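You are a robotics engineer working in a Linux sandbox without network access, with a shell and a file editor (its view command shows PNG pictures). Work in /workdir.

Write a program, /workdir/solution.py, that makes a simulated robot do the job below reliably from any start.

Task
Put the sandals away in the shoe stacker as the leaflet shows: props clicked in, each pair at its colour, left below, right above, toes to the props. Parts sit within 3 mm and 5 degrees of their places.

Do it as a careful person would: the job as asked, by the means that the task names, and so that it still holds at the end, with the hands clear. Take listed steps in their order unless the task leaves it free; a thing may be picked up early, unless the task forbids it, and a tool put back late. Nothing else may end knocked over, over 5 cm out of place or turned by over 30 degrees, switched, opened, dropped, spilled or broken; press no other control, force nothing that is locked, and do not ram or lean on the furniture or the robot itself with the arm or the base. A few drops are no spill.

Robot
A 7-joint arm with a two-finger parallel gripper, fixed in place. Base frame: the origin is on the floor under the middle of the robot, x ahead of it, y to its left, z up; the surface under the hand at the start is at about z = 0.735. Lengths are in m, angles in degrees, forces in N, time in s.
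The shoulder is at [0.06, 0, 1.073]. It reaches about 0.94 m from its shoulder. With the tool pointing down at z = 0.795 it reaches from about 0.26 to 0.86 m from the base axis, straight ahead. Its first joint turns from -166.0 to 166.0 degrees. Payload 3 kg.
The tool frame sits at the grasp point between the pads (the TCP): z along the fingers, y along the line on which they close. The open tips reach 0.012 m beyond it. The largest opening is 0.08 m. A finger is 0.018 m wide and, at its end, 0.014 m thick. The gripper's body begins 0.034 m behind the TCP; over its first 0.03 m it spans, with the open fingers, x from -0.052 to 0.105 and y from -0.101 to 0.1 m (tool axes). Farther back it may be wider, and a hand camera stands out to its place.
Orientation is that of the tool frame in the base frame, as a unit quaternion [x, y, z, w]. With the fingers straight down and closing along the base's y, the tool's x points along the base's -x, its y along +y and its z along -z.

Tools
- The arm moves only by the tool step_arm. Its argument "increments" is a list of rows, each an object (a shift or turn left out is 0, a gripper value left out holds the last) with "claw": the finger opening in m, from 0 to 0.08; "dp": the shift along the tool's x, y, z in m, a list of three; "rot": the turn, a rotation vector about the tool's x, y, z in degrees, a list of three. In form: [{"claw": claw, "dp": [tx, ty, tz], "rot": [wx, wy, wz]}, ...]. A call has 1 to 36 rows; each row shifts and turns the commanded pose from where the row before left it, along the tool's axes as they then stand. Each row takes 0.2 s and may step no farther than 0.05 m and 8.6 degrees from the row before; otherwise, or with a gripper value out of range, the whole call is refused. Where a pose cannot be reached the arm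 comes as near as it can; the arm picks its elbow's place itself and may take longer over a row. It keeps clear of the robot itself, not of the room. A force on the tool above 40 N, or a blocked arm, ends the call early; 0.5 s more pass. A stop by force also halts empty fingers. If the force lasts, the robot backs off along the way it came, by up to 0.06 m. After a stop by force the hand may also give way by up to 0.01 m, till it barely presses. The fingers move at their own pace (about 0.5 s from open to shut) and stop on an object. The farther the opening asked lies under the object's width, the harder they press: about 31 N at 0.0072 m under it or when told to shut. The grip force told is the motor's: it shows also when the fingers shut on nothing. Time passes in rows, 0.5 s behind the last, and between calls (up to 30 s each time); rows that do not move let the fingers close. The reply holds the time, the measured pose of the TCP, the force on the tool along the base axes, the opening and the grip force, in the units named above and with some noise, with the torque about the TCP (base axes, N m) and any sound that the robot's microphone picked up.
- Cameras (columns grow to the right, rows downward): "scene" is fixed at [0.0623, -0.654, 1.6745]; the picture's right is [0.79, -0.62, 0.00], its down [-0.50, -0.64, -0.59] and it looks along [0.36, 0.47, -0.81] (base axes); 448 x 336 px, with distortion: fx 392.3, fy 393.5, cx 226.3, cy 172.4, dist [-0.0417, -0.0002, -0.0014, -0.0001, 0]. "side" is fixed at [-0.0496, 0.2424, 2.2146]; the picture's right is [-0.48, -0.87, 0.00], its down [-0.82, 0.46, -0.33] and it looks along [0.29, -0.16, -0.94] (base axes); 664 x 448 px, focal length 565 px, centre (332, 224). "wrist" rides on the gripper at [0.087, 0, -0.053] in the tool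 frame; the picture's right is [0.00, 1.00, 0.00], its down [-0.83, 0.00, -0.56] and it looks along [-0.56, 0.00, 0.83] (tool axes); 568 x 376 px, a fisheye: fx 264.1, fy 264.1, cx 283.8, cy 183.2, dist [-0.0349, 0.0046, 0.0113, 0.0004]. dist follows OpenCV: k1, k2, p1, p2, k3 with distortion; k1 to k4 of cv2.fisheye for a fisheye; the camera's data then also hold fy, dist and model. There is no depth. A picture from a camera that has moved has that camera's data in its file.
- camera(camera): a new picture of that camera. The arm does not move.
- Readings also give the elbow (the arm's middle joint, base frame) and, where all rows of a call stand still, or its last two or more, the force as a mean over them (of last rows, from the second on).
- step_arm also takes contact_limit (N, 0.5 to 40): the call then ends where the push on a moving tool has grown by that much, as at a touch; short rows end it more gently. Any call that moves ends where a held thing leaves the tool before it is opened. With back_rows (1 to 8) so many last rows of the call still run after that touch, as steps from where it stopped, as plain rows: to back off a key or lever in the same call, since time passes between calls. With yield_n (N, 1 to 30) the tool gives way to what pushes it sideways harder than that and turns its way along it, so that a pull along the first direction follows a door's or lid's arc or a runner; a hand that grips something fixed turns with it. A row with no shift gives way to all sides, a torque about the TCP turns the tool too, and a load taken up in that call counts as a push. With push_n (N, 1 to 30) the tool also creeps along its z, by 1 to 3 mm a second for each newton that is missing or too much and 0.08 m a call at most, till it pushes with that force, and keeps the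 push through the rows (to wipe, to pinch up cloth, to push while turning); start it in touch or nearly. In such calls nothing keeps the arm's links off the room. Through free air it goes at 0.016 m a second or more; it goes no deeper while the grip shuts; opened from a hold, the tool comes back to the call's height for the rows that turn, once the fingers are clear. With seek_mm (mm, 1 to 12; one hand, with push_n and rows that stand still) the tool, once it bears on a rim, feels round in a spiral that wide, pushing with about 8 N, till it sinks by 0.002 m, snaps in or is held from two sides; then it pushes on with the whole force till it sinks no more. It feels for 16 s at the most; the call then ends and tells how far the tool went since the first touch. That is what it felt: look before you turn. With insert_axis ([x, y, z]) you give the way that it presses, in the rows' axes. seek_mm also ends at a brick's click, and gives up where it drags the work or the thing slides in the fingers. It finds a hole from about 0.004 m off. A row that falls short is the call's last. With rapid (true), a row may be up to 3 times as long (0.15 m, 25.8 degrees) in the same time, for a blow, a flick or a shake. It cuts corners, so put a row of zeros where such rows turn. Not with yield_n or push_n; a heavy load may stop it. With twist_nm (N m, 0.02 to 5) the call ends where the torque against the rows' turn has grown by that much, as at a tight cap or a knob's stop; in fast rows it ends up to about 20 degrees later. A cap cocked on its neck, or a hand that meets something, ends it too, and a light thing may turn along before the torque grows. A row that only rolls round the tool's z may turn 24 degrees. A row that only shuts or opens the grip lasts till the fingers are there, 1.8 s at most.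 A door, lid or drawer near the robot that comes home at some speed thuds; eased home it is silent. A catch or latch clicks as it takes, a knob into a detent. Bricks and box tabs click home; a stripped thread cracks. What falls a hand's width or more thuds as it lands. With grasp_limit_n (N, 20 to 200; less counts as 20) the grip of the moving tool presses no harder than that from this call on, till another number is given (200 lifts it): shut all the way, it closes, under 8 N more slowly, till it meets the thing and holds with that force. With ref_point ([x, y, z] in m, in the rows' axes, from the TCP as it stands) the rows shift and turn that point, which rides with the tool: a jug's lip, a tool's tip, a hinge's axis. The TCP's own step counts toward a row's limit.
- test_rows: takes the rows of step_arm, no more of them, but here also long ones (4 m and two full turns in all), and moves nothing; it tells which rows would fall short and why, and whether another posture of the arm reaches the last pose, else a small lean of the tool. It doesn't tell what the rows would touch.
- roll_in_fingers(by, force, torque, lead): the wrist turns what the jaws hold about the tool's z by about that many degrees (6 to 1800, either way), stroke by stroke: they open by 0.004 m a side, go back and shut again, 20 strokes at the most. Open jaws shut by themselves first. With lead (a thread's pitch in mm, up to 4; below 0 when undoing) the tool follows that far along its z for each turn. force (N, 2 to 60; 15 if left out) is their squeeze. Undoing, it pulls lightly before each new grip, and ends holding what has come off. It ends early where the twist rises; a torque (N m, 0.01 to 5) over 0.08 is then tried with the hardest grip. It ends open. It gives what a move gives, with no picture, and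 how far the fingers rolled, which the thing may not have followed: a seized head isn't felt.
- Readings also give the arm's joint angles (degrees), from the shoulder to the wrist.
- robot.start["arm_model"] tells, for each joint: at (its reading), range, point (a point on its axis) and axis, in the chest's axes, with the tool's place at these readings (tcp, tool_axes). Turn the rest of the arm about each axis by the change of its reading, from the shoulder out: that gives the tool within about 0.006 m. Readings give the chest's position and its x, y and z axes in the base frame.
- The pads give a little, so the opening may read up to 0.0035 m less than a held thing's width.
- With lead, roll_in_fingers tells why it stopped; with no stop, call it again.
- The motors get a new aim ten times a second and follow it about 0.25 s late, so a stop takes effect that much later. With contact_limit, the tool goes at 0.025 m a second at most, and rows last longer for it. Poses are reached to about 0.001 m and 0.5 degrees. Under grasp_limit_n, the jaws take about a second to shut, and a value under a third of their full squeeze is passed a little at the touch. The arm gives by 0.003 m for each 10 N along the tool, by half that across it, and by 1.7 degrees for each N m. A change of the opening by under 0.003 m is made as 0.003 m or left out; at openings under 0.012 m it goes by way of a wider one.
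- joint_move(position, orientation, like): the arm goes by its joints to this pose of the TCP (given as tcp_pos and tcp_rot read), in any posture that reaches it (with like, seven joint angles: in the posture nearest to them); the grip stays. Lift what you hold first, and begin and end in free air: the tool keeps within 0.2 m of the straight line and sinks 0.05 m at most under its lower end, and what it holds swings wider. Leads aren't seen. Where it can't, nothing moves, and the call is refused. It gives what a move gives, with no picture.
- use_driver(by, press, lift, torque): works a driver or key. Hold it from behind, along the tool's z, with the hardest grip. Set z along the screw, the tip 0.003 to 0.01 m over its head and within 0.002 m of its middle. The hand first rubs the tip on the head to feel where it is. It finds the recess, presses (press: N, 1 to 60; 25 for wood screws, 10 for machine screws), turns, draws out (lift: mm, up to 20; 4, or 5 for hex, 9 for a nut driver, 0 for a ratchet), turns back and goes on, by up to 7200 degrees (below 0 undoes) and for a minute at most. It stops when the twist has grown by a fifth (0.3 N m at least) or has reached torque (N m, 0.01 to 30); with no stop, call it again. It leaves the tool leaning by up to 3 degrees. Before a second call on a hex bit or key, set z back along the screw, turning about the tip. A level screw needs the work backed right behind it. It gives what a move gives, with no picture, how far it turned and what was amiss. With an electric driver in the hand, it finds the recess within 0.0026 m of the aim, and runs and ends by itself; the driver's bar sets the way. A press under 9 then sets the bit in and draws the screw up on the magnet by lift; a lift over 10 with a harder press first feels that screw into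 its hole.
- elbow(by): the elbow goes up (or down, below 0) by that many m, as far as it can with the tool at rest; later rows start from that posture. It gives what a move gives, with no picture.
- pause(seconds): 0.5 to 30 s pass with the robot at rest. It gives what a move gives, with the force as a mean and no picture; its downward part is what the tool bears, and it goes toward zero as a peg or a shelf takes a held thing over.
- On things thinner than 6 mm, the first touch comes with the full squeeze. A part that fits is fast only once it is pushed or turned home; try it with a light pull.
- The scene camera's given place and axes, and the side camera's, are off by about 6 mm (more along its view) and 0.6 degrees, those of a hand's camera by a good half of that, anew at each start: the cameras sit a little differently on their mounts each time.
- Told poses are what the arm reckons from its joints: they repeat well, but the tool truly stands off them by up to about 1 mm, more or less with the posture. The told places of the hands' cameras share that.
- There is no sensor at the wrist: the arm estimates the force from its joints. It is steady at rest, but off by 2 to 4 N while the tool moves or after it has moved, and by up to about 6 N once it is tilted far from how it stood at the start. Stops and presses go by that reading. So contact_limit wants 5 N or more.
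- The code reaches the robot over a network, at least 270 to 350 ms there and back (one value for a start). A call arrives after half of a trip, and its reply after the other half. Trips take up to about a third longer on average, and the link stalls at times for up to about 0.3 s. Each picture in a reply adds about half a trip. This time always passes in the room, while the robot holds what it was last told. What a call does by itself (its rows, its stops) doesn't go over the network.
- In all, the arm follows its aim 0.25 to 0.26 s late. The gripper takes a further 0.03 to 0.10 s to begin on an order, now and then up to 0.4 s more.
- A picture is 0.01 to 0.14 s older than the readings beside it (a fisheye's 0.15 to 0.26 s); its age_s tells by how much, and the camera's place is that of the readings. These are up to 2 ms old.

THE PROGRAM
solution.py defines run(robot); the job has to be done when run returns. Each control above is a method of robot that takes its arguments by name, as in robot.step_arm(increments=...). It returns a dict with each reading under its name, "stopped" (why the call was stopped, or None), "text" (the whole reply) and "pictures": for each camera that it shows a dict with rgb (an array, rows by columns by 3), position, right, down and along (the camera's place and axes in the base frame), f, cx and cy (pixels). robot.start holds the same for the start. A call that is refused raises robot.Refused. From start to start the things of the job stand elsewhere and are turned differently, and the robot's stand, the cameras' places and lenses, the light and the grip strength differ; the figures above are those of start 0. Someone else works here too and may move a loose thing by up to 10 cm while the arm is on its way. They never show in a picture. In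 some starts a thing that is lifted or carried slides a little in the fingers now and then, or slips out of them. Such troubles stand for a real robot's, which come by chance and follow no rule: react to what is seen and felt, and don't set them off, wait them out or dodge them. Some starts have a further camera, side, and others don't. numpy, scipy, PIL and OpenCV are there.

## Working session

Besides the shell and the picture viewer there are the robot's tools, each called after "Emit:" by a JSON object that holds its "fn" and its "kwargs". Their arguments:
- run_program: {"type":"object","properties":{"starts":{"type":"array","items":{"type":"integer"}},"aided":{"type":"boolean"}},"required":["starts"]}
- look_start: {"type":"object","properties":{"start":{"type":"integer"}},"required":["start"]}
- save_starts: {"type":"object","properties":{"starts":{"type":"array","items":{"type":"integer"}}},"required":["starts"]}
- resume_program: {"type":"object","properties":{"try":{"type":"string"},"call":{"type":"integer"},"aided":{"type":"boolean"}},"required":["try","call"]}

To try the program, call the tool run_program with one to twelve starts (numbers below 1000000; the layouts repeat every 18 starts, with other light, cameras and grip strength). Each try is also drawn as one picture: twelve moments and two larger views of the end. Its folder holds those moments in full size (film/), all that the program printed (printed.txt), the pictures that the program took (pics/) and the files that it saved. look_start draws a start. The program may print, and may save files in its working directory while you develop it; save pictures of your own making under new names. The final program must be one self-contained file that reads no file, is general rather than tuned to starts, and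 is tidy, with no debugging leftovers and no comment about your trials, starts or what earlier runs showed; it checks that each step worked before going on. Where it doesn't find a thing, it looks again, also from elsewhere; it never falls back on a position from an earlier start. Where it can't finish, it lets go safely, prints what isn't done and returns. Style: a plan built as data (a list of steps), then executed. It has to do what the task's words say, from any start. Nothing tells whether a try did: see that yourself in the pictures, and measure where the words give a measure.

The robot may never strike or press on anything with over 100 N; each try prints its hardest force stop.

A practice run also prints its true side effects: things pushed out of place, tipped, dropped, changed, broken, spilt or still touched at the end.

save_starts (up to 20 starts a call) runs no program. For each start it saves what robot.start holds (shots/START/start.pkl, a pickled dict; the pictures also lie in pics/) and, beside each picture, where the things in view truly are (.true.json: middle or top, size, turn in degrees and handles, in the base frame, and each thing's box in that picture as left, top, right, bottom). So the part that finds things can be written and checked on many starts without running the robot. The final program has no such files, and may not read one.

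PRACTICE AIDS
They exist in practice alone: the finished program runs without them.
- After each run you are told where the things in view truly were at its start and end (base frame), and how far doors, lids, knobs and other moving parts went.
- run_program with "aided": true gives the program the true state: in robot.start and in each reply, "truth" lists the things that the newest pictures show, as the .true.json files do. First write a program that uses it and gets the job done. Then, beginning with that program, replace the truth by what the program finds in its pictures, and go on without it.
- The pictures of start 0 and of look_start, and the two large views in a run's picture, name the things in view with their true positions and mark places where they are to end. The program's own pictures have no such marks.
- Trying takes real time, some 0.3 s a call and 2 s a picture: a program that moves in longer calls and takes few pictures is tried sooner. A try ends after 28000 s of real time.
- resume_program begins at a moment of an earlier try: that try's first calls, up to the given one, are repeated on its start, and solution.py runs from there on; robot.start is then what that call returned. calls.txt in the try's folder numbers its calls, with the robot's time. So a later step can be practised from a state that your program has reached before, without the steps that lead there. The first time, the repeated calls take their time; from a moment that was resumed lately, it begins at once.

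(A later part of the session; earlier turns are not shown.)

View /workdir/v/a.png

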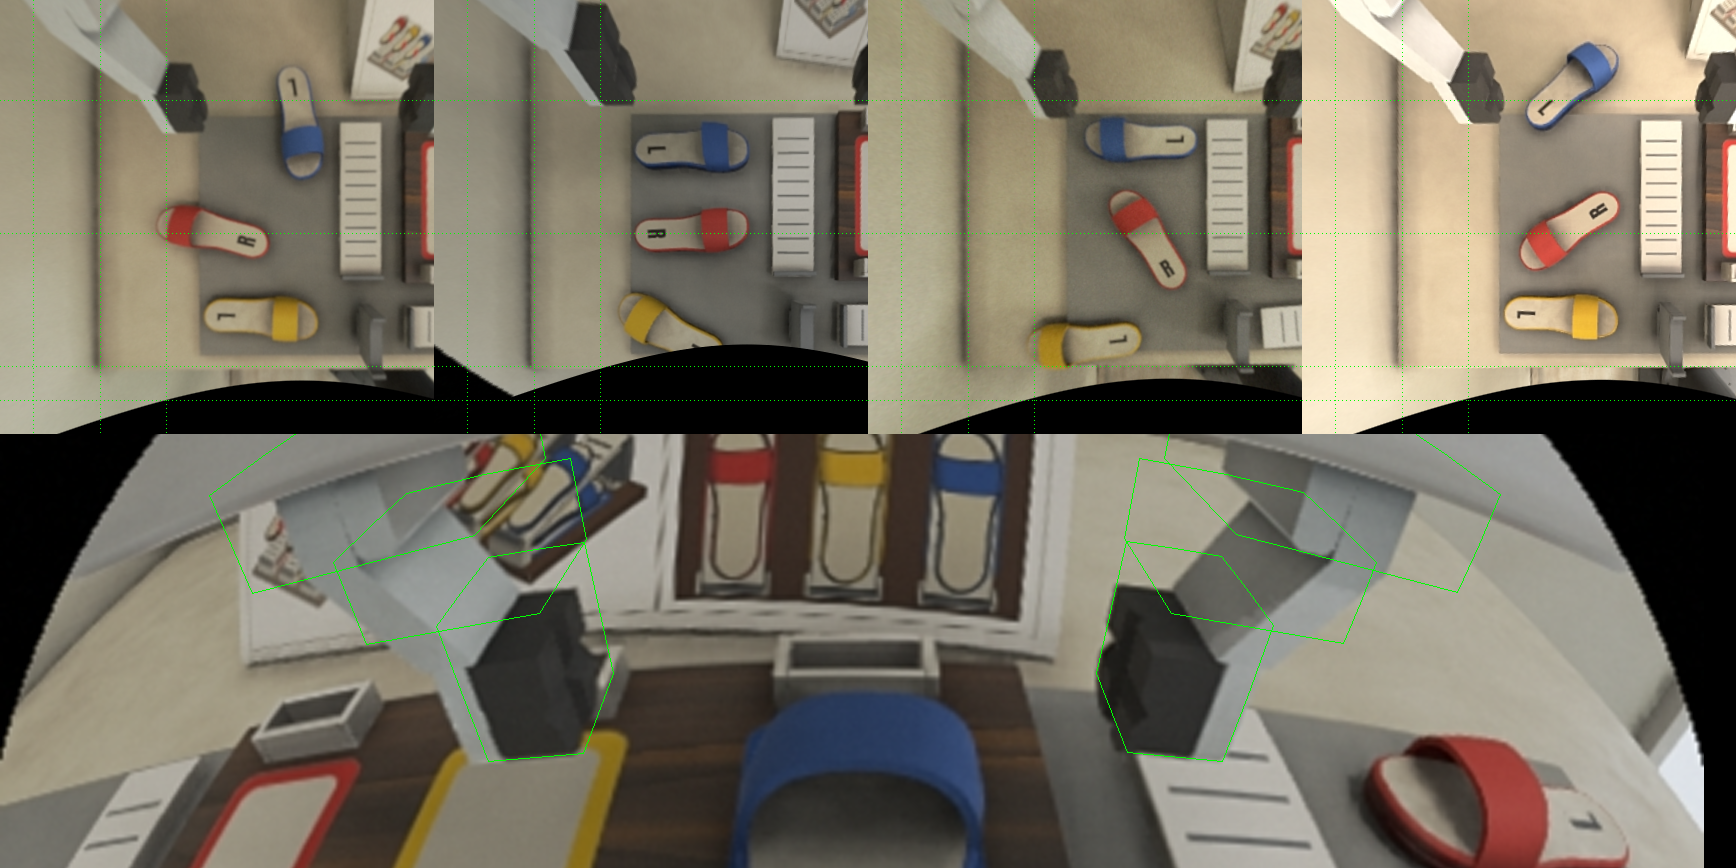

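```bash
cd /workdir && ls -la . src && cat src/a_geometry.py src/b_shapes.py
```

```text
.:
total 180
drwxr-xr-x  8 agent agent  4096 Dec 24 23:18 .
drwxr-xr-x 22 root  root   4096 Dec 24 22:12 ..
-rw-r--r--  1 agent agent  8868 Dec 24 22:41 aided1.py
-rw-r--r--  1 agent agent  2502 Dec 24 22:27 boxfit.py
-rw-r--r--  1 agent agent   248 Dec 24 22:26 cal0.npy
-rw-r--r--  1 agent agent  1507 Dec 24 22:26 cal0.py
-rw-r--r--  1 agent agent   896 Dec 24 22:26 d0.npy
-rw-r--r--  1 agent agent  2920 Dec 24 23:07 dev.py
-rw-r--r--  1 agent agent  3868 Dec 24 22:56 e2.py
-rw-r--r--  1 agent agent  1353 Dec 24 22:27 f1.py
-rw-r--r--  1 agent agent  1633 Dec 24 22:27 f2.py
-rw-r--r--  1 agent agent   575 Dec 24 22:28 f3.py
-rw-r--r--  1 agent agent  1742 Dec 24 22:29 f4.py
-rw-r--r--  1 agent agent  3255 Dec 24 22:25 geo.py
-rw-r--r--  1 agent agent  2000 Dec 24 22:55 kin.py
-rw-r--r--  1 agent agent  1193 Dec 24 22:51 lay.py
-rw-r--r--  1 agent agent  7484 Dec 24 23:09 leaf.pkl
-rw-r--r--  1 agent agent  1644 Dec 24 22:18 lib0.py
-rw-r--r--  1 agent agent  4236 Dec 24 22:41 lib1.py
-rw-r--r--  1 agent agent   488 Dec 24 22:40 mont.py
drwxr-xr-x  2 agent agent  4096 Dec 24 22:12 pics
-rw-r--r--  1 agent agent  7382 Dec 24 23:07 refine.py
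drwxr-xr-x 12 agent agent  4096 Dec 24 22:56 runs
drwxr-xr-x 20 agent agent  4096 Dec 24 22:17 shots
-rw-r--r--  1 agent agent 10104 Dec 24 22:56 solution.py
drwxr-xr-x  2 agent agent  4096 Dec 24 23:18 src
drwxr-xr-x  3 agent agent  4096 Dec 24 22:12 start0
-rw-r--r--  1 agent agent   466 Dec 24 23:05 t1.py
-rw-r--r--  1 agent agent   956 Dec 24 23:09 t2.py
-rw-r--r--  1 agent agent   780 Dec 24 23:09 t3.py
-rw-r--r--  1 agent agent  1234 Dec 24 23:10 t4.py
-rw-r--r--  1 agent agent  2314 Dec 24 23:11 t5.py
-rw-r--r--  1 agent agent   469 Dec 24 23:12 t6.py
-rw-r--r--  1 agent agent  1005 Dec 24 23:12 t7.py
-rw-r--r--  1 agent agent  1093 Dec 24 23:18 t8.py
-rw-r--r--  1 agent agent   412 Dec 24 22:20 undist.py
drwxr-xr-x  2 agent agent  4096 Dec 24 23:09 v

src:
total 60
drwxr-xr-x 2 agent agent  4096 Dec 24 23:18 .
drwxr-xr-x 8 agent agent  4096 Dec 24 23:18 ..
-rw-r--r-- 1 agent agent  3705 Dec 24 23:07 a_geometry.py
-rw-r--r-- 1 agent agent  8815 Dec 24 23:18 b_shapes.py
-rw-r--r-- 1 agent agent 10720 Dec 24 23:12 c_vision.py
-rw-r--r-- 1 agent agent  7991 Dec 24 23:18 d_arm.py
-rw-r--r-- 1 agent agent 12511 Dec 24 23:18 e_scene.py
"""Put the sandals away in the shoe stacker, as its leaflet shows.

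The parts are found by fitting their known shapes to pictures from the hand camera. Lengths are
in millimetres and angles in degrees; a pose is a 4x4 matrix in the robot's base frame.
"""
from collections import namedtuple
from itertools import product

import cv2
import numpy as np
from numpy.linalg import inv, norm
from scipy.interpolate import CubicSpline
from scipy.optimize import least_squares
from scipy.spatial.transform import Rotation


# ------------------------------------------------------------------------------------ geometry

def pose(x=0, y=0, z=0, yaw=0, pitch=0, roll=0):
    """A pose from its place and angles; a positive pitch raises its x axis."""
    T = np.eye(4)
    T[:3, :3] = Rotation.from_euler('ZYX', [yaw, -pitch, roll], degrees=True).as_matrix()
    T[:3, 3] = x, y, z
    return T


def nudge(step):
    """The pose, or poses, of a shift and a rotation vector (six numbers)."""
    step = np.asarray(step, float)
    T = np.tile(np.eye(4), step.shape[:-1] + (1, 1))
    T[..., :3, :3] = Rotation.from_rotvec(step[..., 3:], degrees=True).as_matrix()
    T[..., :3, 3] = step[..., :3]
    return T


def offset(A, B):
    """The shift and rotation vector that lead from pose A to pose B, along A's axes."""
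    D = inv(A) @ B
    return np.r_[D[:3, 3], Rotation.from_matrix(D[:3, :3]).as_rotvec(degrees=True)]


def apply(T, points):
    return points @ T[..., :3, :3].swapaxes(-1, -2) + T[..., None, :3, 3]


def raised(T, by):
    T = T.copy()
    T[2, 3] += by
    return T


def at_height(T, z):
    return raised(T, z - T[2, 3])


def wrap(angle):
    return (angle + 180) % 360 - 180


def heading(T):
    """The direction, seen from above, at right angles to the pose's y axis."""
    return np.degrees(np.arctan2(-T[0, 1], T[1, 1]))


def slant(axis):
    """The angle between a unit vector and the vertical."""
    return np.degrees(np.arccos(np.clip(axis[2], -1, 1)))


def lattice(xs, ys, zs):
    return np.array(list(product(xs, ys, zs)), float)


def boxes(*spans):
    """Boxes from spans (x0, x1, y0, y1, z0, z1), each as the map of the unit cube onto it."""
    spans = np.array(spans, float).reshape(-1, 3, 2)
    B = np.tile(np.eye(4), (len(spans), 1, 1))
    B[:, range(3), range(3)] = abs(spans[..., 1] - spans[..., 0]) / 2
    B[:, :3, 3] = spans.mean(2)
    return B


def corners(solids):
    return apply(solids, lattice((-1, 1), (-1, 1), (-1, 1))).reshape(-1, 3)


def gap(A, B):
    """The clearance between two sets of boxes, at most 60; below zero where they overlap."""
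    reach = [abs(S[:, :3, :3]).sum(2) for S in (A, B)]
    apart = A[:, None, :3, 3] - B[None, :, :3, 3]
    i, j = np.nonzero((abs(apart) - reach[0][:, None] - reach[1]).max(2) < 60)
    if not len(i):
        return 60.0
    a, b = A[i, :3, :3].swapaxes(1, 2), B[j, :3, :3].swapaxes(1, 2)
    axes = np.hstack([a, b, np.cross(a[:, :, None], b[:, None]).reshape(-1, 9, 3)])
    length = norm(axes, axis=2)
    spans = abs(axes @ np.hstack([a, b]).swapaxes(1, 2)).sum(2)
    clear = (abs(axes @ apart[i, j, :, None])[..., 0] - spans) / np.maximum(length, 1e-6)
    return min(60.0, np.where(length > 1e-3, clear, -np.inf).max(1).min())


def hidden(points, eye, solids):
    """Which of the points are hidden from the eye by the boxes."""
    into = inv(solids)
    inner = 1 - 0.6 / norm(solids[:, :3, :3], axis=1)[:, None]
    start = apply(into, points)
    way = apply(into, eye[None]) - start + 1e-9
    t0, t1 = (-inner - start) / way, (inner - start) / way
    enter, leave = np.minimum(t0, t1).max(2), np.maximum(t0, t1).min(2)
    return ((leave > np.maximum(enter, 0)) & (enter < 1)).any(0)


# -------------------------------------------------------------------------------------- shapes

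RED, YELLOW, BLUE, VIVID, PALE, SLATE, DARK, LINE = range(8)
COLOURS = {'red': RED, 'yellow': YELLOW, 'blue': BLUE}

# edges: rows of a point, the edge's direction, the way to its paler side (zero if not known) and
#   a flag for the rim of a pale top, which stands out only while the face under it is turned away.
# patches: (points, tint, weight); a negative weight says that the points must not show the tint.
Shape = namedtuple('Shape', 'edges patches solids')
UP = np.array([0.0, 0.0, 1.0])


def line(*stops, paler=0, rim=False, step=3.0, margin=1.5):
    """Edge rows along straight pieces; paler is 1 or -1 for the left or right side, or 'up'."""
    rows = []
    for a, b in zip(np.array(stops[:-1], float), np.array(stops[1:], float)):
        length = norm(b - a)
        way = (b - a) / length
        side = UP if paler == 'up' else paler * np.cross(UP, way)
        for s in np.linspace(margin, length - margin, max(2, round(length / step))):
            rows.append([*(a + s * way), *way, *side, rim])
    return np.array(rows)


def ring(x0, x1, y0, y1, z, **options):
    return line((x0, y0, z), (x1, y0, z), (x1, y1, z), (x0, y1, z), (x0, y0, z), **options)


def posts(xs, ys, z0, z1):
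    return np.vstack([line((x, y, z0), (x, y, z1)) for x, y in product(xs, ys)])


def curve(stops, count, closed=False, paler=0):
    """Edge rows along a smooth curve through the stops."""
    stops = np.array(stops + stops[:1] if closed else stops, float)
    along = np.r_[0, np.cumsum(norm(np.diff(stops, axis=0), axis=1))]
    spline = CubicSpline(along, stops, bc_type='periodic' if closed else 'natural')
    s = (np.arange(count) + 0.5) * along[-1] / count
    way = spline(s, 1) / norm(spline(s, 1), axis=1)[:, None]
    return np.c_[spline(s), way, paler * np.cross(UP, way), np.zeros(count)]


def placed(edges, T):
    turn = T[:3, :3].T
    return np.c_[apply(T, edges[:, :3]), edges[:, 3:6] @ turn, edges[:, 6:9] @ turn, edges[:, 9]]


BAYS = (100, 0, -100)


def base_shape():
    """Origin: the middle of the middle bay. x runs from the cradles to the sockets."""
    edges, solids = [], [(-117.5, 117.5, -155, 155, -14.5, -0.5)]
    for y in BAYS:
        socket, cradle = (88.4, 113.5, y - 24.5, y + 24.5), (-111.5, -88.9, y - 34, y + 34)
        edges += [ring(-82.4, 82.4, y - 31.9, y + 31.9, 0, step=6, margin=12),
                  ring(-75.1, 75.1, y - 24.8, y + 24.8, 0, paler=1, step=6, margin=9),
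                  ring(*socket, 12.7, paler=1, rim=True), ring(*socket, 0.4, paler='up', step=4),
                  ring(92.8, 109.1, y - 20.2, y + 20.2, 12.7, paler=-1),
                  line((-88.9, y + 34, 26.6), (-111.5, y + 34, 26.6), (-111.5, y - 34, 26.6),
                       (-88.9, y - 34, 26.6), paler=1, rim=True, step=4),
                  line((-88.9, y - 29, 19), (-88.9, y + 29, 19), paler=1, rim=True, step=4),
                  ring(*cradle, 0.4, paler='up', step=4)]
        solids += [(*socket, 0, 12.7), (*cradle, 0, 19), (-111.5, -107.1, y - 34, y + 34, 19, 26.6),
                   (-111.5, -88.9, y + 30.1, y + 34, 19, 26.6), (-111.5, -88.9, y - 34, y - 30.1, 19, 26.6)]
    patches = [(np.vstack([BAY_FRAME + (0, y, 0) for y in BAYS]), VIVID, 2),
               (lattice((-60, 0, 60), [y + d for y in BAYS for d in (-14, 14)], (0,)), PALE, 1),
               (lattice((-100, -30, 30, 100), (-145, -50, 50, 145), (0,)), DARK, 1),
               (lattice((-100,), [y + d for y in BAYS for d in (-25, 0, 25)], (20,)), PALE, 1)]
    return Shape(np.vstack(edges), patches, boxes(*solids))


def prop_shape():
    """Origin: the middle of the tenon's foot. The ears stand apart along y."""
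    t, w, ear, tenon, waist, shoulder = 7.55, 34.7, 30.4, 19.65, 14.8, 64.1
    edges = [ring(-t, t, -ear, ear, shoulder), ring(-t, t, ear, w, 75), ring(-t, t, -w, -ear, 75),
             ring(-t, t, -tenon, tenon, 0), posts((-t, t), (-w, w), waist, 75),
             posts((-t, t), (-ear, ear), shoulder, 75), posts((-t, t), (-tenon, tenon), 0, waist)]
    for s in (-1, 1):
        edges.append(line((-t, s * tenon, waist), (-t, s * w, waist), (t, s * w, waist), (t, s * tenon, waist)))
    body = np.vstack([lattice((-4, 4), (-30, -10, 10, 30), (20, 40, 60)), lattice((0,), (-15, 15), (5,)),
                      lattice((0,), (-32.5, 32.5), (70,))])
    around = np.vstack([lattice((0,), (-43, 43), (20, 40, 60)), lattice((0,), (-15, 15), (80,)),
                        lattice((-17, 17), (-25, 0, 25), (20, 60))])
    solids = boxes((-t, t, -w, w, waist, shoulder), (-t, t, -tenon, tenon, 0, waist + 2),
                   (-t, t, ear, w, shoulder - 2, 75), (-t, t, -w, -ear, shoulder - 2, 75))
    return Shape(np.vstack(edges), [(body, SLATE, 2), (around, SLATE, -1)], solids)


def deck_shape():
    """Origin: the middle of the underside. x runs from the lip to the far end."""
    w, stripes = 28.8, -78.2 + 20 * np.arange(9)
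    edges = [line((-105, -w, 8.9), (111, -w, 8.9), (111, w, 8.9), (-105, w, 8.9), paler=1, rim=True, step=4),
             ring(-110.6, 111, -w, w, 1, paler='up', step=6), ring(-110.4, -105.1, -w, w, 20.5, step=4),
             line((-105.1, w, 8.9), (-105.1, -w, 8.9), paler=1, step=4)]
    for x, side in product(stripes, (-1, 1)):
        edges.append(line((x - 1.54 * side, -22, 9.3), (x - 1.54 * side, 22, 9.3), paler=side, step=8, margin=3))
    around = np.vstack([lattice((-80, -25, 25, 80), (-39, 39), (9,)), lattice((120,), (-15, 15), (9,))])
    patches = [(lattice((-88, -48, -8, 32, 72, 104), (-23, 23), (9,)), PALE, 2),
               (lattice(stripes, (-12, 12), (9,)), LINE, 1),
               (lattice((-108,), (-20, 0, 20), (21,)), PALE, -0.5), (around, PALE, -1)]
    return Shape(np.vstack(edges), patches, boxes((-111, 111, -w, w, 0, 9), (-110.6, -105, -w, w, 7, 20.6)))


def sandal_shape(tint, side):
    """Origin: the middle of the sole's underside. x runs to the toe; side is 1 for a left one."""
    outline = curve([(x, side * y, 14.1 + 0.75 * (x / 80 + (x / 80) ** 2)) for x, y in INSOLE], 110,
                    closed=True, paler=side)
    edges = [outline[(outline[:, 0] < 16) | (outline[:, 0] > 57)],
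             curve([(19, side * (1.4 + y), z) for y, z in ((-16, 36.3), (0, 39.2), (16, 36.3))], 10),
             curve([(52, side * (y - 0.9), z) for y, z in ((-16, 31), (0, 33.3), (16, 31))], 10)]
    strap = np.vstack([lattice((25, 36, 47), (-7, 7), (35,)), lattice((25, 36, 47), (-22, 22), (28,))])
    patches = [(strap, tint, 2), (lattice((-69, -28, -12, 2, 66), (-8 * side, 10 * side), (14,)), PALE, 1),
               (outline[::6, :3] - 1.5 * outline[::6, 6:9] - UP, tint, 1),
               (lattice((-58, -49, -40), (2.5 * side + 3,), (14,)), LINE, 0.5)]
    solids = boxes((-80, 5, -20 * side, 25.5 * side, 0, 13.5), (5, 66, -29.5, 29.5, 0, 13.5),
                   (66, 80, -22 * side, 18 * side, 0, 13.5), (19, 52, -28, 28, 12, 30), (19, 40, -17, 17, 28, 36.5),
                   (19, 28, -8, 8, 28, 39))
    return Shape(np.vstack(edges), patches, solids)


def leaflet_shape():
    """Origin: the middle of the bottom edge. It is known by its dark picture of the stacker from above."""
    face = pose(pitch=60)
    patches = [(lattice((73,), (y,), (0,)), tint, 0.5) for y, tint in ((-82, RED), (-126, YELLOW), (-170, BLUE))]
    patches += [(lattice((30, 70, 110), (-62, -104, -148, -190), (0,)), DARK, 1),
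                (lattice((10, 45, 100), (-48, -82, -126, -170, -202), (0,)), PALE, 1)]
    return Shape(placed(ring(17.5, 121.5, -194.5, -57, 0, paler=-1), face),
                 [(apply(face, points), tint, weight) for points, tint, weight in patches],
                 face @ boxes((0, 306, -210, 210, -12, -1)))


def board_shape():
    """Origin: the middle of the top."""
    inside = np.vstack([lattice((-165, 165), range(-400, 401, 50), (0,)), lattice(range(-150, 151, 30), (-440, 440), (0,))])
    outside = np.vstack([lattice((185,), range(-400, 401, 50), (0,)), lattice(range(-150, 151, 30), (-460, 460), (0,))])
    return Shape(ring(-175, 175, -450, 450, 0, paler=-1, step=10), [(inside, DARK, 1), (outside, DARK, -1)],
                 boxes((-175, 175, -450, 450, -8, 0)))


BAY_FRAME = np.vstack([lattice((-50, 0, 50), (-28.4, 28.4), (0,)), lattice((-79, 79), (0,), (0,))])
INSOLE = [(-77.6, 2.8), (-74.9, -8.6), (-66.4, -15.8), (-55, -17.8), (-35, -17.2), (-15, -17.1), (0.1, -19),
          (18.2, -23.6), (35, -26.5), (51.9, -25.5), (66.3, -21.9), (74.9, -13.5), (76.6, -2), (73.4, 9.3),
          (64.2, 18.3), (52.1, 23.9), (35, 26.7), (15, 26.2), (0.1, 24), (-15, 22.8), (-35, 22.8),
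          (-54.9, 22.3), (-65.6, 19.7), (-73.3, 13.1)]
BASE, PROP, DECK, LEAFLET, BOARD = base_shape(), prop_shape(), deck_shape(), leaflet_shape(), board_shape()
```

```bash
cd /workdir && cat src/c_vision.py
```

```text
# -------------------------------------------------------------------------------------- vision

def ramp(value, low, high):
    return np.clip((value - low) / (high - low), 0, 1)


def sample(image, pixels, mode=cv2.INTER_LINEAR):
    """The image's values at an array of (column, row) places with two leading axes."""
    return cv2.remap(image, pixels.astype(np.float32), None, mode)


class View:
    """A picture from the hand camera, with the lens and the place that it was taken from."""

    def __init__(self, picture, fingers, mount):
        self.told = np.eye(4)
        axes = np.array([picture['right'], picture['down'], picture['along']]).T
        self.told[:3, :3] = Rotation.from_matrix(axes).as_matrix()
        self.told[:3, 3] = np.array(picture['position']) * 1000
        self.camera = self.told @ mount
        self.focal = np.array([picture['f'], picture['fy']])
        self.centre = np.array([picture['cx'], picture['cy']])
        self.bend = np.r_[picture['dist'][::-1], 1]
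        self.rgb = cv2.GaussianBlur(picture['rgb'].astype(np.float32), (0, 0), 0.7)
        r, g, b = self.rgb.transpose(2, 0, 1)
        self.layers = np.dstack([(r + g + b) / 3, 1.5 * (b - r), 1.5 * g - 0.75 * (r + b), self.rgb.min(2)])
        rows, columns = np.indices(r.shape)
        free = (np.hypot(columns - self.centre[0], rows - self.centre[1]) < 272).astype(np.uint8)
        free[:4] = free[-50:] = 0
        for solid in fingers:
            outline = self.project(apply(solid, lattice(*[(-1, 0, 1)] * 3)), self.told)
            cv2.fillConvexPoly(free, cv2.convexHull(outline.astype(np.int32)), 0)
        self.free = cv2.erode(free, np.ones((9, 9))).astype(np.float32)
        self.tints = None

    def project(self, points, camera=None):
        camera = self.camera if camera is None else camera
        q = (points - camera[:3, 3]) @ camera[:3, :3]
        radius = np.hypot(q[..., 0], q[..., 1]) + 1e-9
        angle = np.minimum(np.arctan2(radius, q[..., 2]), 1.5)
        scale = angle * np.polyval(self.bend, angle * angle) / radius
        return self.centre + self.focal * q[..., :2] * scale[..., None]

    def sees(self, points, solids=()):
        seen = sample(self.free, self.project(points)[None])[0] > 0.5
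        if len(solids) and seen.any():
            seen[seen] = ~hidden(points[seen], self.camera[:3, 3], solids)
        return seen

    def sees_edges(self, edges, solids):
        turned_away = ((self.camera[:3, 3] - edges[:, :3]) * edges[:, 6:9]).sum(1) > 0
        return self.sees(edges[:, :3], solids) & (turned_away | (edges[:, 9] == 0))

    def classify(self, grey):
        """Make a map for each tint. Colours count relative to the grey board as it is lit nearby."""
        rgb = (cv2.GaussianBlur(self.rgb, (0, 0), 0.8) + 3) / np.float32(grey + 3)
        coarse = np.log(rgb[::4, ::4])
        level = coarse.mean(2, keepdims=True)
        board = (abs(coarse - level).max(2) < 0.035) * (abs(level[..., 0]) < 0.42) * self.free[::4, ::4]
        sums = cv2.GaussianBlur(np.dstack([coarse * board[..., None], board]), (0, 0), 14)
        rgb /= cv2.resize(np.exp(sums[..., :3] / (sums[..., 3:] + 0.02)), rgb.shape[1::-1])
        r, g, b = rgb.transpose(2, 0, 1)
        light, low, cool = rgb.mean(2), self.layers[..., 3], np.log(b / r)
        red = ramp(1 - np.maximum(g, b) / r, 0.25, 0.45) * ramp(r, 0.7, 1.0)
        yellow = ramp(1 - b / g, 0.2, 0.4) * ramp(g / r, 0.65, 0.75) * ramp(g, 0.7, 1.0)
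        blue = ramp(1 - r / b, 0.22, 0.42)
        vivid = np.maximum.reduce([red, yellow, blue])
        pale = ramp(cv2.morphologyEx(light, cv2.MORPH_CLOSE, np.ones((7, 7))), 1.15, 1.45) * (1 - vivid)
        slate = np.maximum(ramp(cool, 0.025, 0.075), ramp(light, 0.8, 0.65) * ramp(cool, -0.05, 0))
        slate *= ramp(cool, 0.35, 0.25) * ramp(light, 1.6, 1.35)
        dark = ramp(light, 1.3, 1.0) * (1 - vivid)
        around = cv2.morphologyEx(low, cv2.MORPH_CLOSE, np.ones((11, 11)))
        thin = cv2.dilate(ramp(1 - (low + 5) / (around + 5), 0.08, 0.22), np.ones((3, 3))) * pale
        self.tints = [m * self.free for m in (red, yellow, blue, vivid, pale, slate, dark, thin)]

    def find_edges(self, edges, reach):
        """For each edge row: the way across it in the picture, how far off it shows, how clearly."""
        at, ahead, beside = self.project(edges[:, :3] + [[[0]], [[0.1]], [[0]]] * edges[:, 3:6]
                                         + [[[0]], [[0]], [[0.1]]] * edges[:, 6:9])
        along = (ahead - at) / (norm(ahead - at, axis=1)[:, None] + 1e-9)
        across = along[:, ::-1] * (-1, 1)
        paler = np.sign(((beside - at) * across).sum(1))[:, None]
        steps = np.arange(-reach - 1.5, reach + 1.6, 0.5)
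        trace = at[:, None] + steps[:, None] * across[:, None]
        profile = sum(sample(self.layers, trace + k * along[:, None], cv2.INTER_CUBIC) for k in (-1.5, 0, 1.5)) / 3
        rise = profile[:, 4:] - profile[:, :-4]
        rise = np.where(paler == 0, norm(rise[..., :3], axis=2), paler * rise[..., 3])
        before, middle, after = rise[:, :-2], rise[:, 1:-1], rise[:, 2:]
        strength = ramp(middle / (profile[:, 3:-3, 0] + 30), 0.02, 0.15) * (middle >= before) * (middle > after)
        strength *= np.sqrt(ramp(middle / (middle.max(1, keepdims=True) + 1e-6), 0, 0.7))
        pick = np.arange(len(edges)), (strength / (1 + (steps[3:-3] / reach) ** 2)).argmax(1)
        bend = np.minimum(before[pick] - 2 * middle[pick] + after[pick], -1e-6)
        shift = steps[3:-3][pick[1]] + np.clip(0.25 * (before[pick] - after[pick]) / bend, -0.25, 0.25)
        return across, shift, strength[pick]


def fit(shape, guess, views, doubt, others=(), reaches=(8, 5, 3, 3, 2, 2)):
    """Draw a pose onto the shape's edges in the views.

    doubt is how far the guess may be off along and about its own axes. Returns the pose, the
    share of the edges in sight that were found, and how many are in sight.
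    """
    T, share, count = guess, 0.0, 0
    prior = 1 / np.square(doubt)
    tries = nudge(np.eye(6) * 0.01)
    for k, reach in enumerate(reaches):
        edges = placed(shape.edges, T)
        if k % 3 == 0:
            solids = np.array([*(T @ shape.solids), *others])
            sight = [(view, view.sees_edges(edges, solids)) for view in views]
        rows = []
        for view, seen in sight:
            if seen.any():
                across, shift, strength = view.find_edges(edges[seen], reach)
                moves = view.project(apply(T @ tries, shape.edges[seen, :3])) - view.project(edges[seen, :3])
                rows.append(np.c_[(moves * across).sum(2).T / 0.01, shift, strength])
        if not rows:
            return guess, 0.0, 0
        J, shift, strength = np.split(np.vstack(rows), [6, 7], axis=1)
        shift, strength, step = shift[:, 0], strength[:, 0], np.zeros(6)
        for scale in np.array([1, 0.5, 0.25]) * reach:
            weight = strength / (1 + ((shift - J @ step) / scale) ** 2) ** 2 / reach
            step = np.linalg.solve(J.T * weight @ J + np.diag(prior),
                                   J.T * weight @ shift - prior * offset(guess, T))
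        T, count = T @ nudge(step), len(shift)
        share = np.mean(ramp(strength, 0, 0.5) * ramp(abs(shift - J @ step), 1.6, 0.8))
    return T, share, count


def likeness(shape, poses, views):
    """For each pose and each patch of the shape, how well the pictures show its tint (0 to 1)."""
    marks = []
    for points, tint, weight in shape.patches:
        world = apply(poses, points)
        pixels = [view.project(world) for view in views]
        shown = sum(sample(view.tints[tint], p) for view, p in zip(views, pixels))
        seen = sum(sample(view.free, p) for view, p in zip(views, pixels))
        mean = (shown / np.maximum(seen, 1)).mean(1)
        marks.append(mean if weight > 0 else 1 - mean)
    return np.array(marks).T


def home_in(shape, guess, views, doubt):
    """Move a rough pose to where the shape's patches suit the pictures best."""
    weights = np.array([abs(weight) for _, _, weight in shape.patches])
    chance, mean, spread = np.random.default_rng(0), np.zeros(6), np.diag(np.square(doubt))
    for _ in range(8):
        steps = chance.multivariate_normal(mean, spread, 200)
        marks = likeness(shape, guess @ nudge(steps), views) @ weights - 0.01 * np.square(steps / doubt).sum(1)
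        best = steps[np.argsort(-marks)[:25]]
        mean, spread = best.mean(0), 0.7 * np.cov(best.T) + 0.3 * spread
    return guess @ nudge(mean)


class Survey:
    """Several views, flattened onto level grids, on which shapes are slid about to find them."""
    CELL = 4.0

    def __init__(self, views, frame, half):
        self.views, self.frame, self.levels = views, frame, {}
        xs, ys = (np.arange(-h, h + 1, self.CELL) for h in half)
        self.grid = lattice(xs, ys, (0,)).reshape(len(xs), len(ys), 3)

    def level(self, z):
        """Each tint's map at this height, as a mean over the views."""
        if z not in self.levels:
            world = apply(self.frame, self.grid + (0, 0, z))
            shown, seen = 0, 1e-3
            for view in self.views:
                pixels, ray = view.project(world), view.camera[:3, 3] - world
                weight = np.float32((200 * ray[..., 2]) ** 2 / np.square(ray).sum(2) ** 2)
                shown = shown + weight * np.array([sample(m, pixels) for m in view.tints])
                seen = seen + weight * sample(view.free, pixels)
            self.levels[z] = np.pad(shown / seen, ((0, 0), (80, 80), (80, 80)))
        return self.levels[z]

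    def candidates(self, shape, attitude, count, turns=48, span=360):
        """The likeliest poses of a shape that rests in this attitude, turned about the vertical."""
        rows, columns = self.grid.shape[:2]
        poses = [pose(yaw=yaw) @ attitude for yaw in np.arange(turns) * span / turns]
        marks = np.zeros((turns, rows, columns), np.float32)
        for mark, T in zip(marks, poses):
            for points, tint, weight in shape.patches:
                total = np.zeros_like(mark)
                for i, j, k in np.round(apply(T, points) / (self.CELL, self.CELL, 6)).astype(int):
                    total += self.level(6 * k)[tint, 80 + i:80 + i + rows, 80 + j:80 + j + columns]
                mark += total * (weight / len(points))
        found = []
        for _ in range(count):
            k, i, j = np.unravel_index(marks.argmax(), marks.shape)
            found.append((marks[k, i, j], self.frame @ pose(*self.grid[i, j]) @ poses[k]))
            near = np.arange(k - turns // 8, k + turns // 8 + 1) % turns
            marks[near, max(i - 7, 0):i + 8, max(j - 7, 0):j + 8] = -9
        return found
```

```bash
cd /workdir && cat src/d_arm.py
```

```text
# ----------------------------------------------------------------------------------------- arm

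# A hand pose has its origin at the TCP, z from the fingers to the wrist and the camera towards -x.
TO_TOOL = np.diag([-1.0, 1.0, -1.0, 1.0])
PALM = boxes((-52, 52, -101, 101, 34, 100), (-108, -52, -45, 45, 34, 90), (-50, 50, -50, 50, 100, 260))


class Trouble(Exception):
    """Something has not gone as planned, and things may lie otherwise than was thought."""


def fingers(opening):
    h = opening / 2
    return boxes(*[span for s in (-1, 1) for span in ((-9, 9, s * h, s * (h + 14), -12, 10),
                                                      (-10, 10, s * h, s * (h + 24), 10, 22),
                                                      (-12, 12, s * (h + 4), s * (h + 36), 22, 36))])


class Linkage:
    """The arm's joints, for telling which poses it reaches, and how."""

    def __init__(self, start):
        model, chest, tool = start['arm_model'], np.eye(4), np.eye(4)
        chest[:3] = np.c_[np.array(start['chest axes']).T, np.array(start['chest position']) * 1000]
        tool[:3] = np.c_[Rotation.from_matrix(np.array(model['tool_axes']).T).as_matrix(),
                         np.array(model['tcp']) * 1000]
        self.at, self.hand = np.array(model['at']), chest @ tool @ TO_TOOL
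        self.low, self.high = (np.array(model['range']) + (3, -3)).T
        self.low[3] = 42
        self.points = apply(chest, np.array(model['point']) * 1000)
        self.axes = np.array(model['axis']) @ chest[:3, :3].T

    def forward(self, joints):
        """The hand's pose, and each joint's axis and a point on it."""
        T, axes, points = np.eye(4), [], []
        turns = nudge(np.c_[np.zeros((7, 3)), self.axes * (joints - self.at)[:, None]])
        for turn, axis, point in zip(turns, self.axes, self.points):
            axes.append(T[:3, :3] @ axis)
            points.append(T[:3, :3] @ point + T[:3, 3])
            turn[:3, 3] = point - turn[:3, :3] @ point
            T = T @ turn
        return T @ self.hand, np.array(axes), np.array(points)

    def polar(self, T):
        """A pose's distance from the first joint's axis, and its bearing."""
        x, y = T[:2, 3] - self.points[0, :2]
        return np.hypot(x, y), np.degrees(np.arctan2(y, x))

    def solve(self, hand):
        """Joint angles that give this hand pose with the elbow well up, or None."""
        bearing = self.polar(hand @ pose(z=200))[1]
        last = (bearing - heading(hand) + 225) % 360 - 225
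        joints = rest = np.clip([bearing, 20, 0, 115, 0, 55, last], self.low, self.high)
        for k in range(40):
            T, axes, points = self.forward(joints)
            miss = np.r_[hand[:3, 3] - T[:3, 3], 5 * T[:3, :3] @ offset(T, hand)[3:]]
            if k > 8 and norm(miss) < 0.5:
                return joints
            J = np.vstack([np.radians(np.cross(axes, T[:3, 3] - points)).T, 5 * axes.T])
            pull = (rest - joints) * (0.05, 0.05, 0.5, 0, 0.25, 0, 0) * (k < 8)
            free = np.ones(7)
            for _ in range(2):
                step = np.linalg.solve((J * free).T @ (J * free) + 0.03 * np.eye(7),
                                       free * (J.T @ miss + 0.03 * pull))
                free = free * ((joints > self.low) | (step > 0)) * ((joints < self.high) | (step < 0))
            joints = np.clip(joints + step * min(1, 25 / abs(step).max()), self.low, self.high)
        return None

    def forearm(self, joints):
        """Boxes round the wrist joint and the forearm."""
        elbow, wrist = self.forward(joints)[2][3:5]
        places = [pose(*(wrist + share * (elbow - wrist))) for share in (0, 0.25, 0.5)]
        return np.array(places) @ boxes((-55, 55) * 3)


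def between(start, goal, turn=None, step=30.0):
    """Poses at even steps on the straight way to the goal, turning by `turn` about the vertical."""
    turn = wrap(heading(goal) - heading(start)) if turn is None else turn
    lean = offset(pose(yaw=turn) @ start, goal) * (0, 0, 0, 1, 1, 1)
    shift = goal[:3, 3] - start[:3, 3]
    count = int(np.ceil(max(norm(shift) / step, (abs(turn) + norm(lean)) / 7, 1)))
    path = []
    for share in np.arange(1, count + 1) / count:
        path.append(pose(yaw=share * turn) @ start @ nudge(share * lean))
        path[-1][:3, 3] = start[:3, 3] + share * shift
    return path


class Arm:
    """Moves the hand from where it was last measured, and watches over what it holds."""

    def __init__(self, robot):
        self.robot, self.linkage = robot, Linkage(robot.start)
        self.holding, self.sounds = False, ''
        self.read(robot.start)

    def read(self, reply):
        tool = np.eye(4)
        tool[:3] = np.c_[Rotation.from_quat(reply['tcp_rot']).as_matrix(), np.array(reply['tcp_pos']) * 1000]
        self.hand, self.joints = tool @ TO_TOOL, np.array(reply['joint angles'])
        self.opening, self.squeeze = reply['grip_width'] * 1000, reply['grasp_force']
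        self.stopped = reply['stopped'] or ''
        self.sounds += ''.join(row for row in reply['text'].splitlines() if row.startswith('heard'))

    def has_something(self):
        """Whether the fingers press on anything. A weak reading is taken a second time."""
        if self.squeeze < 2:
            self.read(self.robot.pause(seconds=1))
        return self.squeeze >= 2 and self.opening > 6

    def rows(self, path):
        steps = [offset(A @ TO_TOOL, B @ TO_TOOL) for A, B in zip([self.hand, *path], path)]
        return [{'dp': (step[:3] / 1000).tolist(), 'rot': step[3:].tolist()} for step in steps]

    def send(self, rows, **options):
        """Run the rows; False if they were stopped."""
        for first in range(0, len(rows), 36):
            self.read(self.robot.step_arm(increments=rows[first:first + 36], **options))
            stopped = self.stopped
            if self.holding and ('left the tool' in stopped or not self.has_something()):
                raise Trouble('it slipped out of the fingers')
            if stopped:
                return False
        return True

    def can_follow(self, path):
        return 'fall short' not in self.robot.test_rows(increments=self.rows(path[::-1][::len(path) // 36 + 1][::-1]))['text']

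    def follow(self, path):
        if not self.send(self.rows(path)):
            raise Trouble('the arm was stopped on its way')

    def glide(self, goal):
        self.follow(between(self.hand, goal, step=20))

    def settle(self, goal):
        """Go to a pose nearby, and take out what the arm falls short of it."""
        for _ in range(5):
            miss = offset(self.hand, goal)
            if norm(miss[:3]) < 0.35 and norm(miss[3:]) < 0.25:
                break
            self.glide(goal)

    def feel(self, goal, force, step=4.0):
        """Go slowly to the goal; False if the hand meets something first."""
        return self.send(self.rows(between(self.hand, goal, step=step)), contact_limit=force)

    def set_fingers(self, opening):
        self.send([{'claw': opening / 1000}])

    def swing(self, goal):
        """Go to a pose by the joints, which also brings the elbow up."""
        joints, tool = self.linkage.solve(goal), goal @ TO_TOOL
        self.read(self.robot.joint_move(position=(tool[:3, 3] / 1000).tolist(),
                                        orientation=Rotation.from_matrix(tool[:3, :3]).as_quat().tolist(),
                                        like=(self.joints if joints is None else joints).tolist()))

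    def turns(self, goal):
        """The two ways round to the goal's heading, first the one that suits the last joint."""
        short = wrap(heading(goal) - heading(self.hand))
        joints = self.linkage.solve(goal)
        bearings = wrap(self.linkage.polar(goal)[1] - self.linkage.polar(self.hand)[1])
        suits = short if joints is None else bearings + self.joints[6] - joints[6]
        return sorted((short, short - np.copysign(360, short)), key=lambda turn: abs(turn - suits))
```

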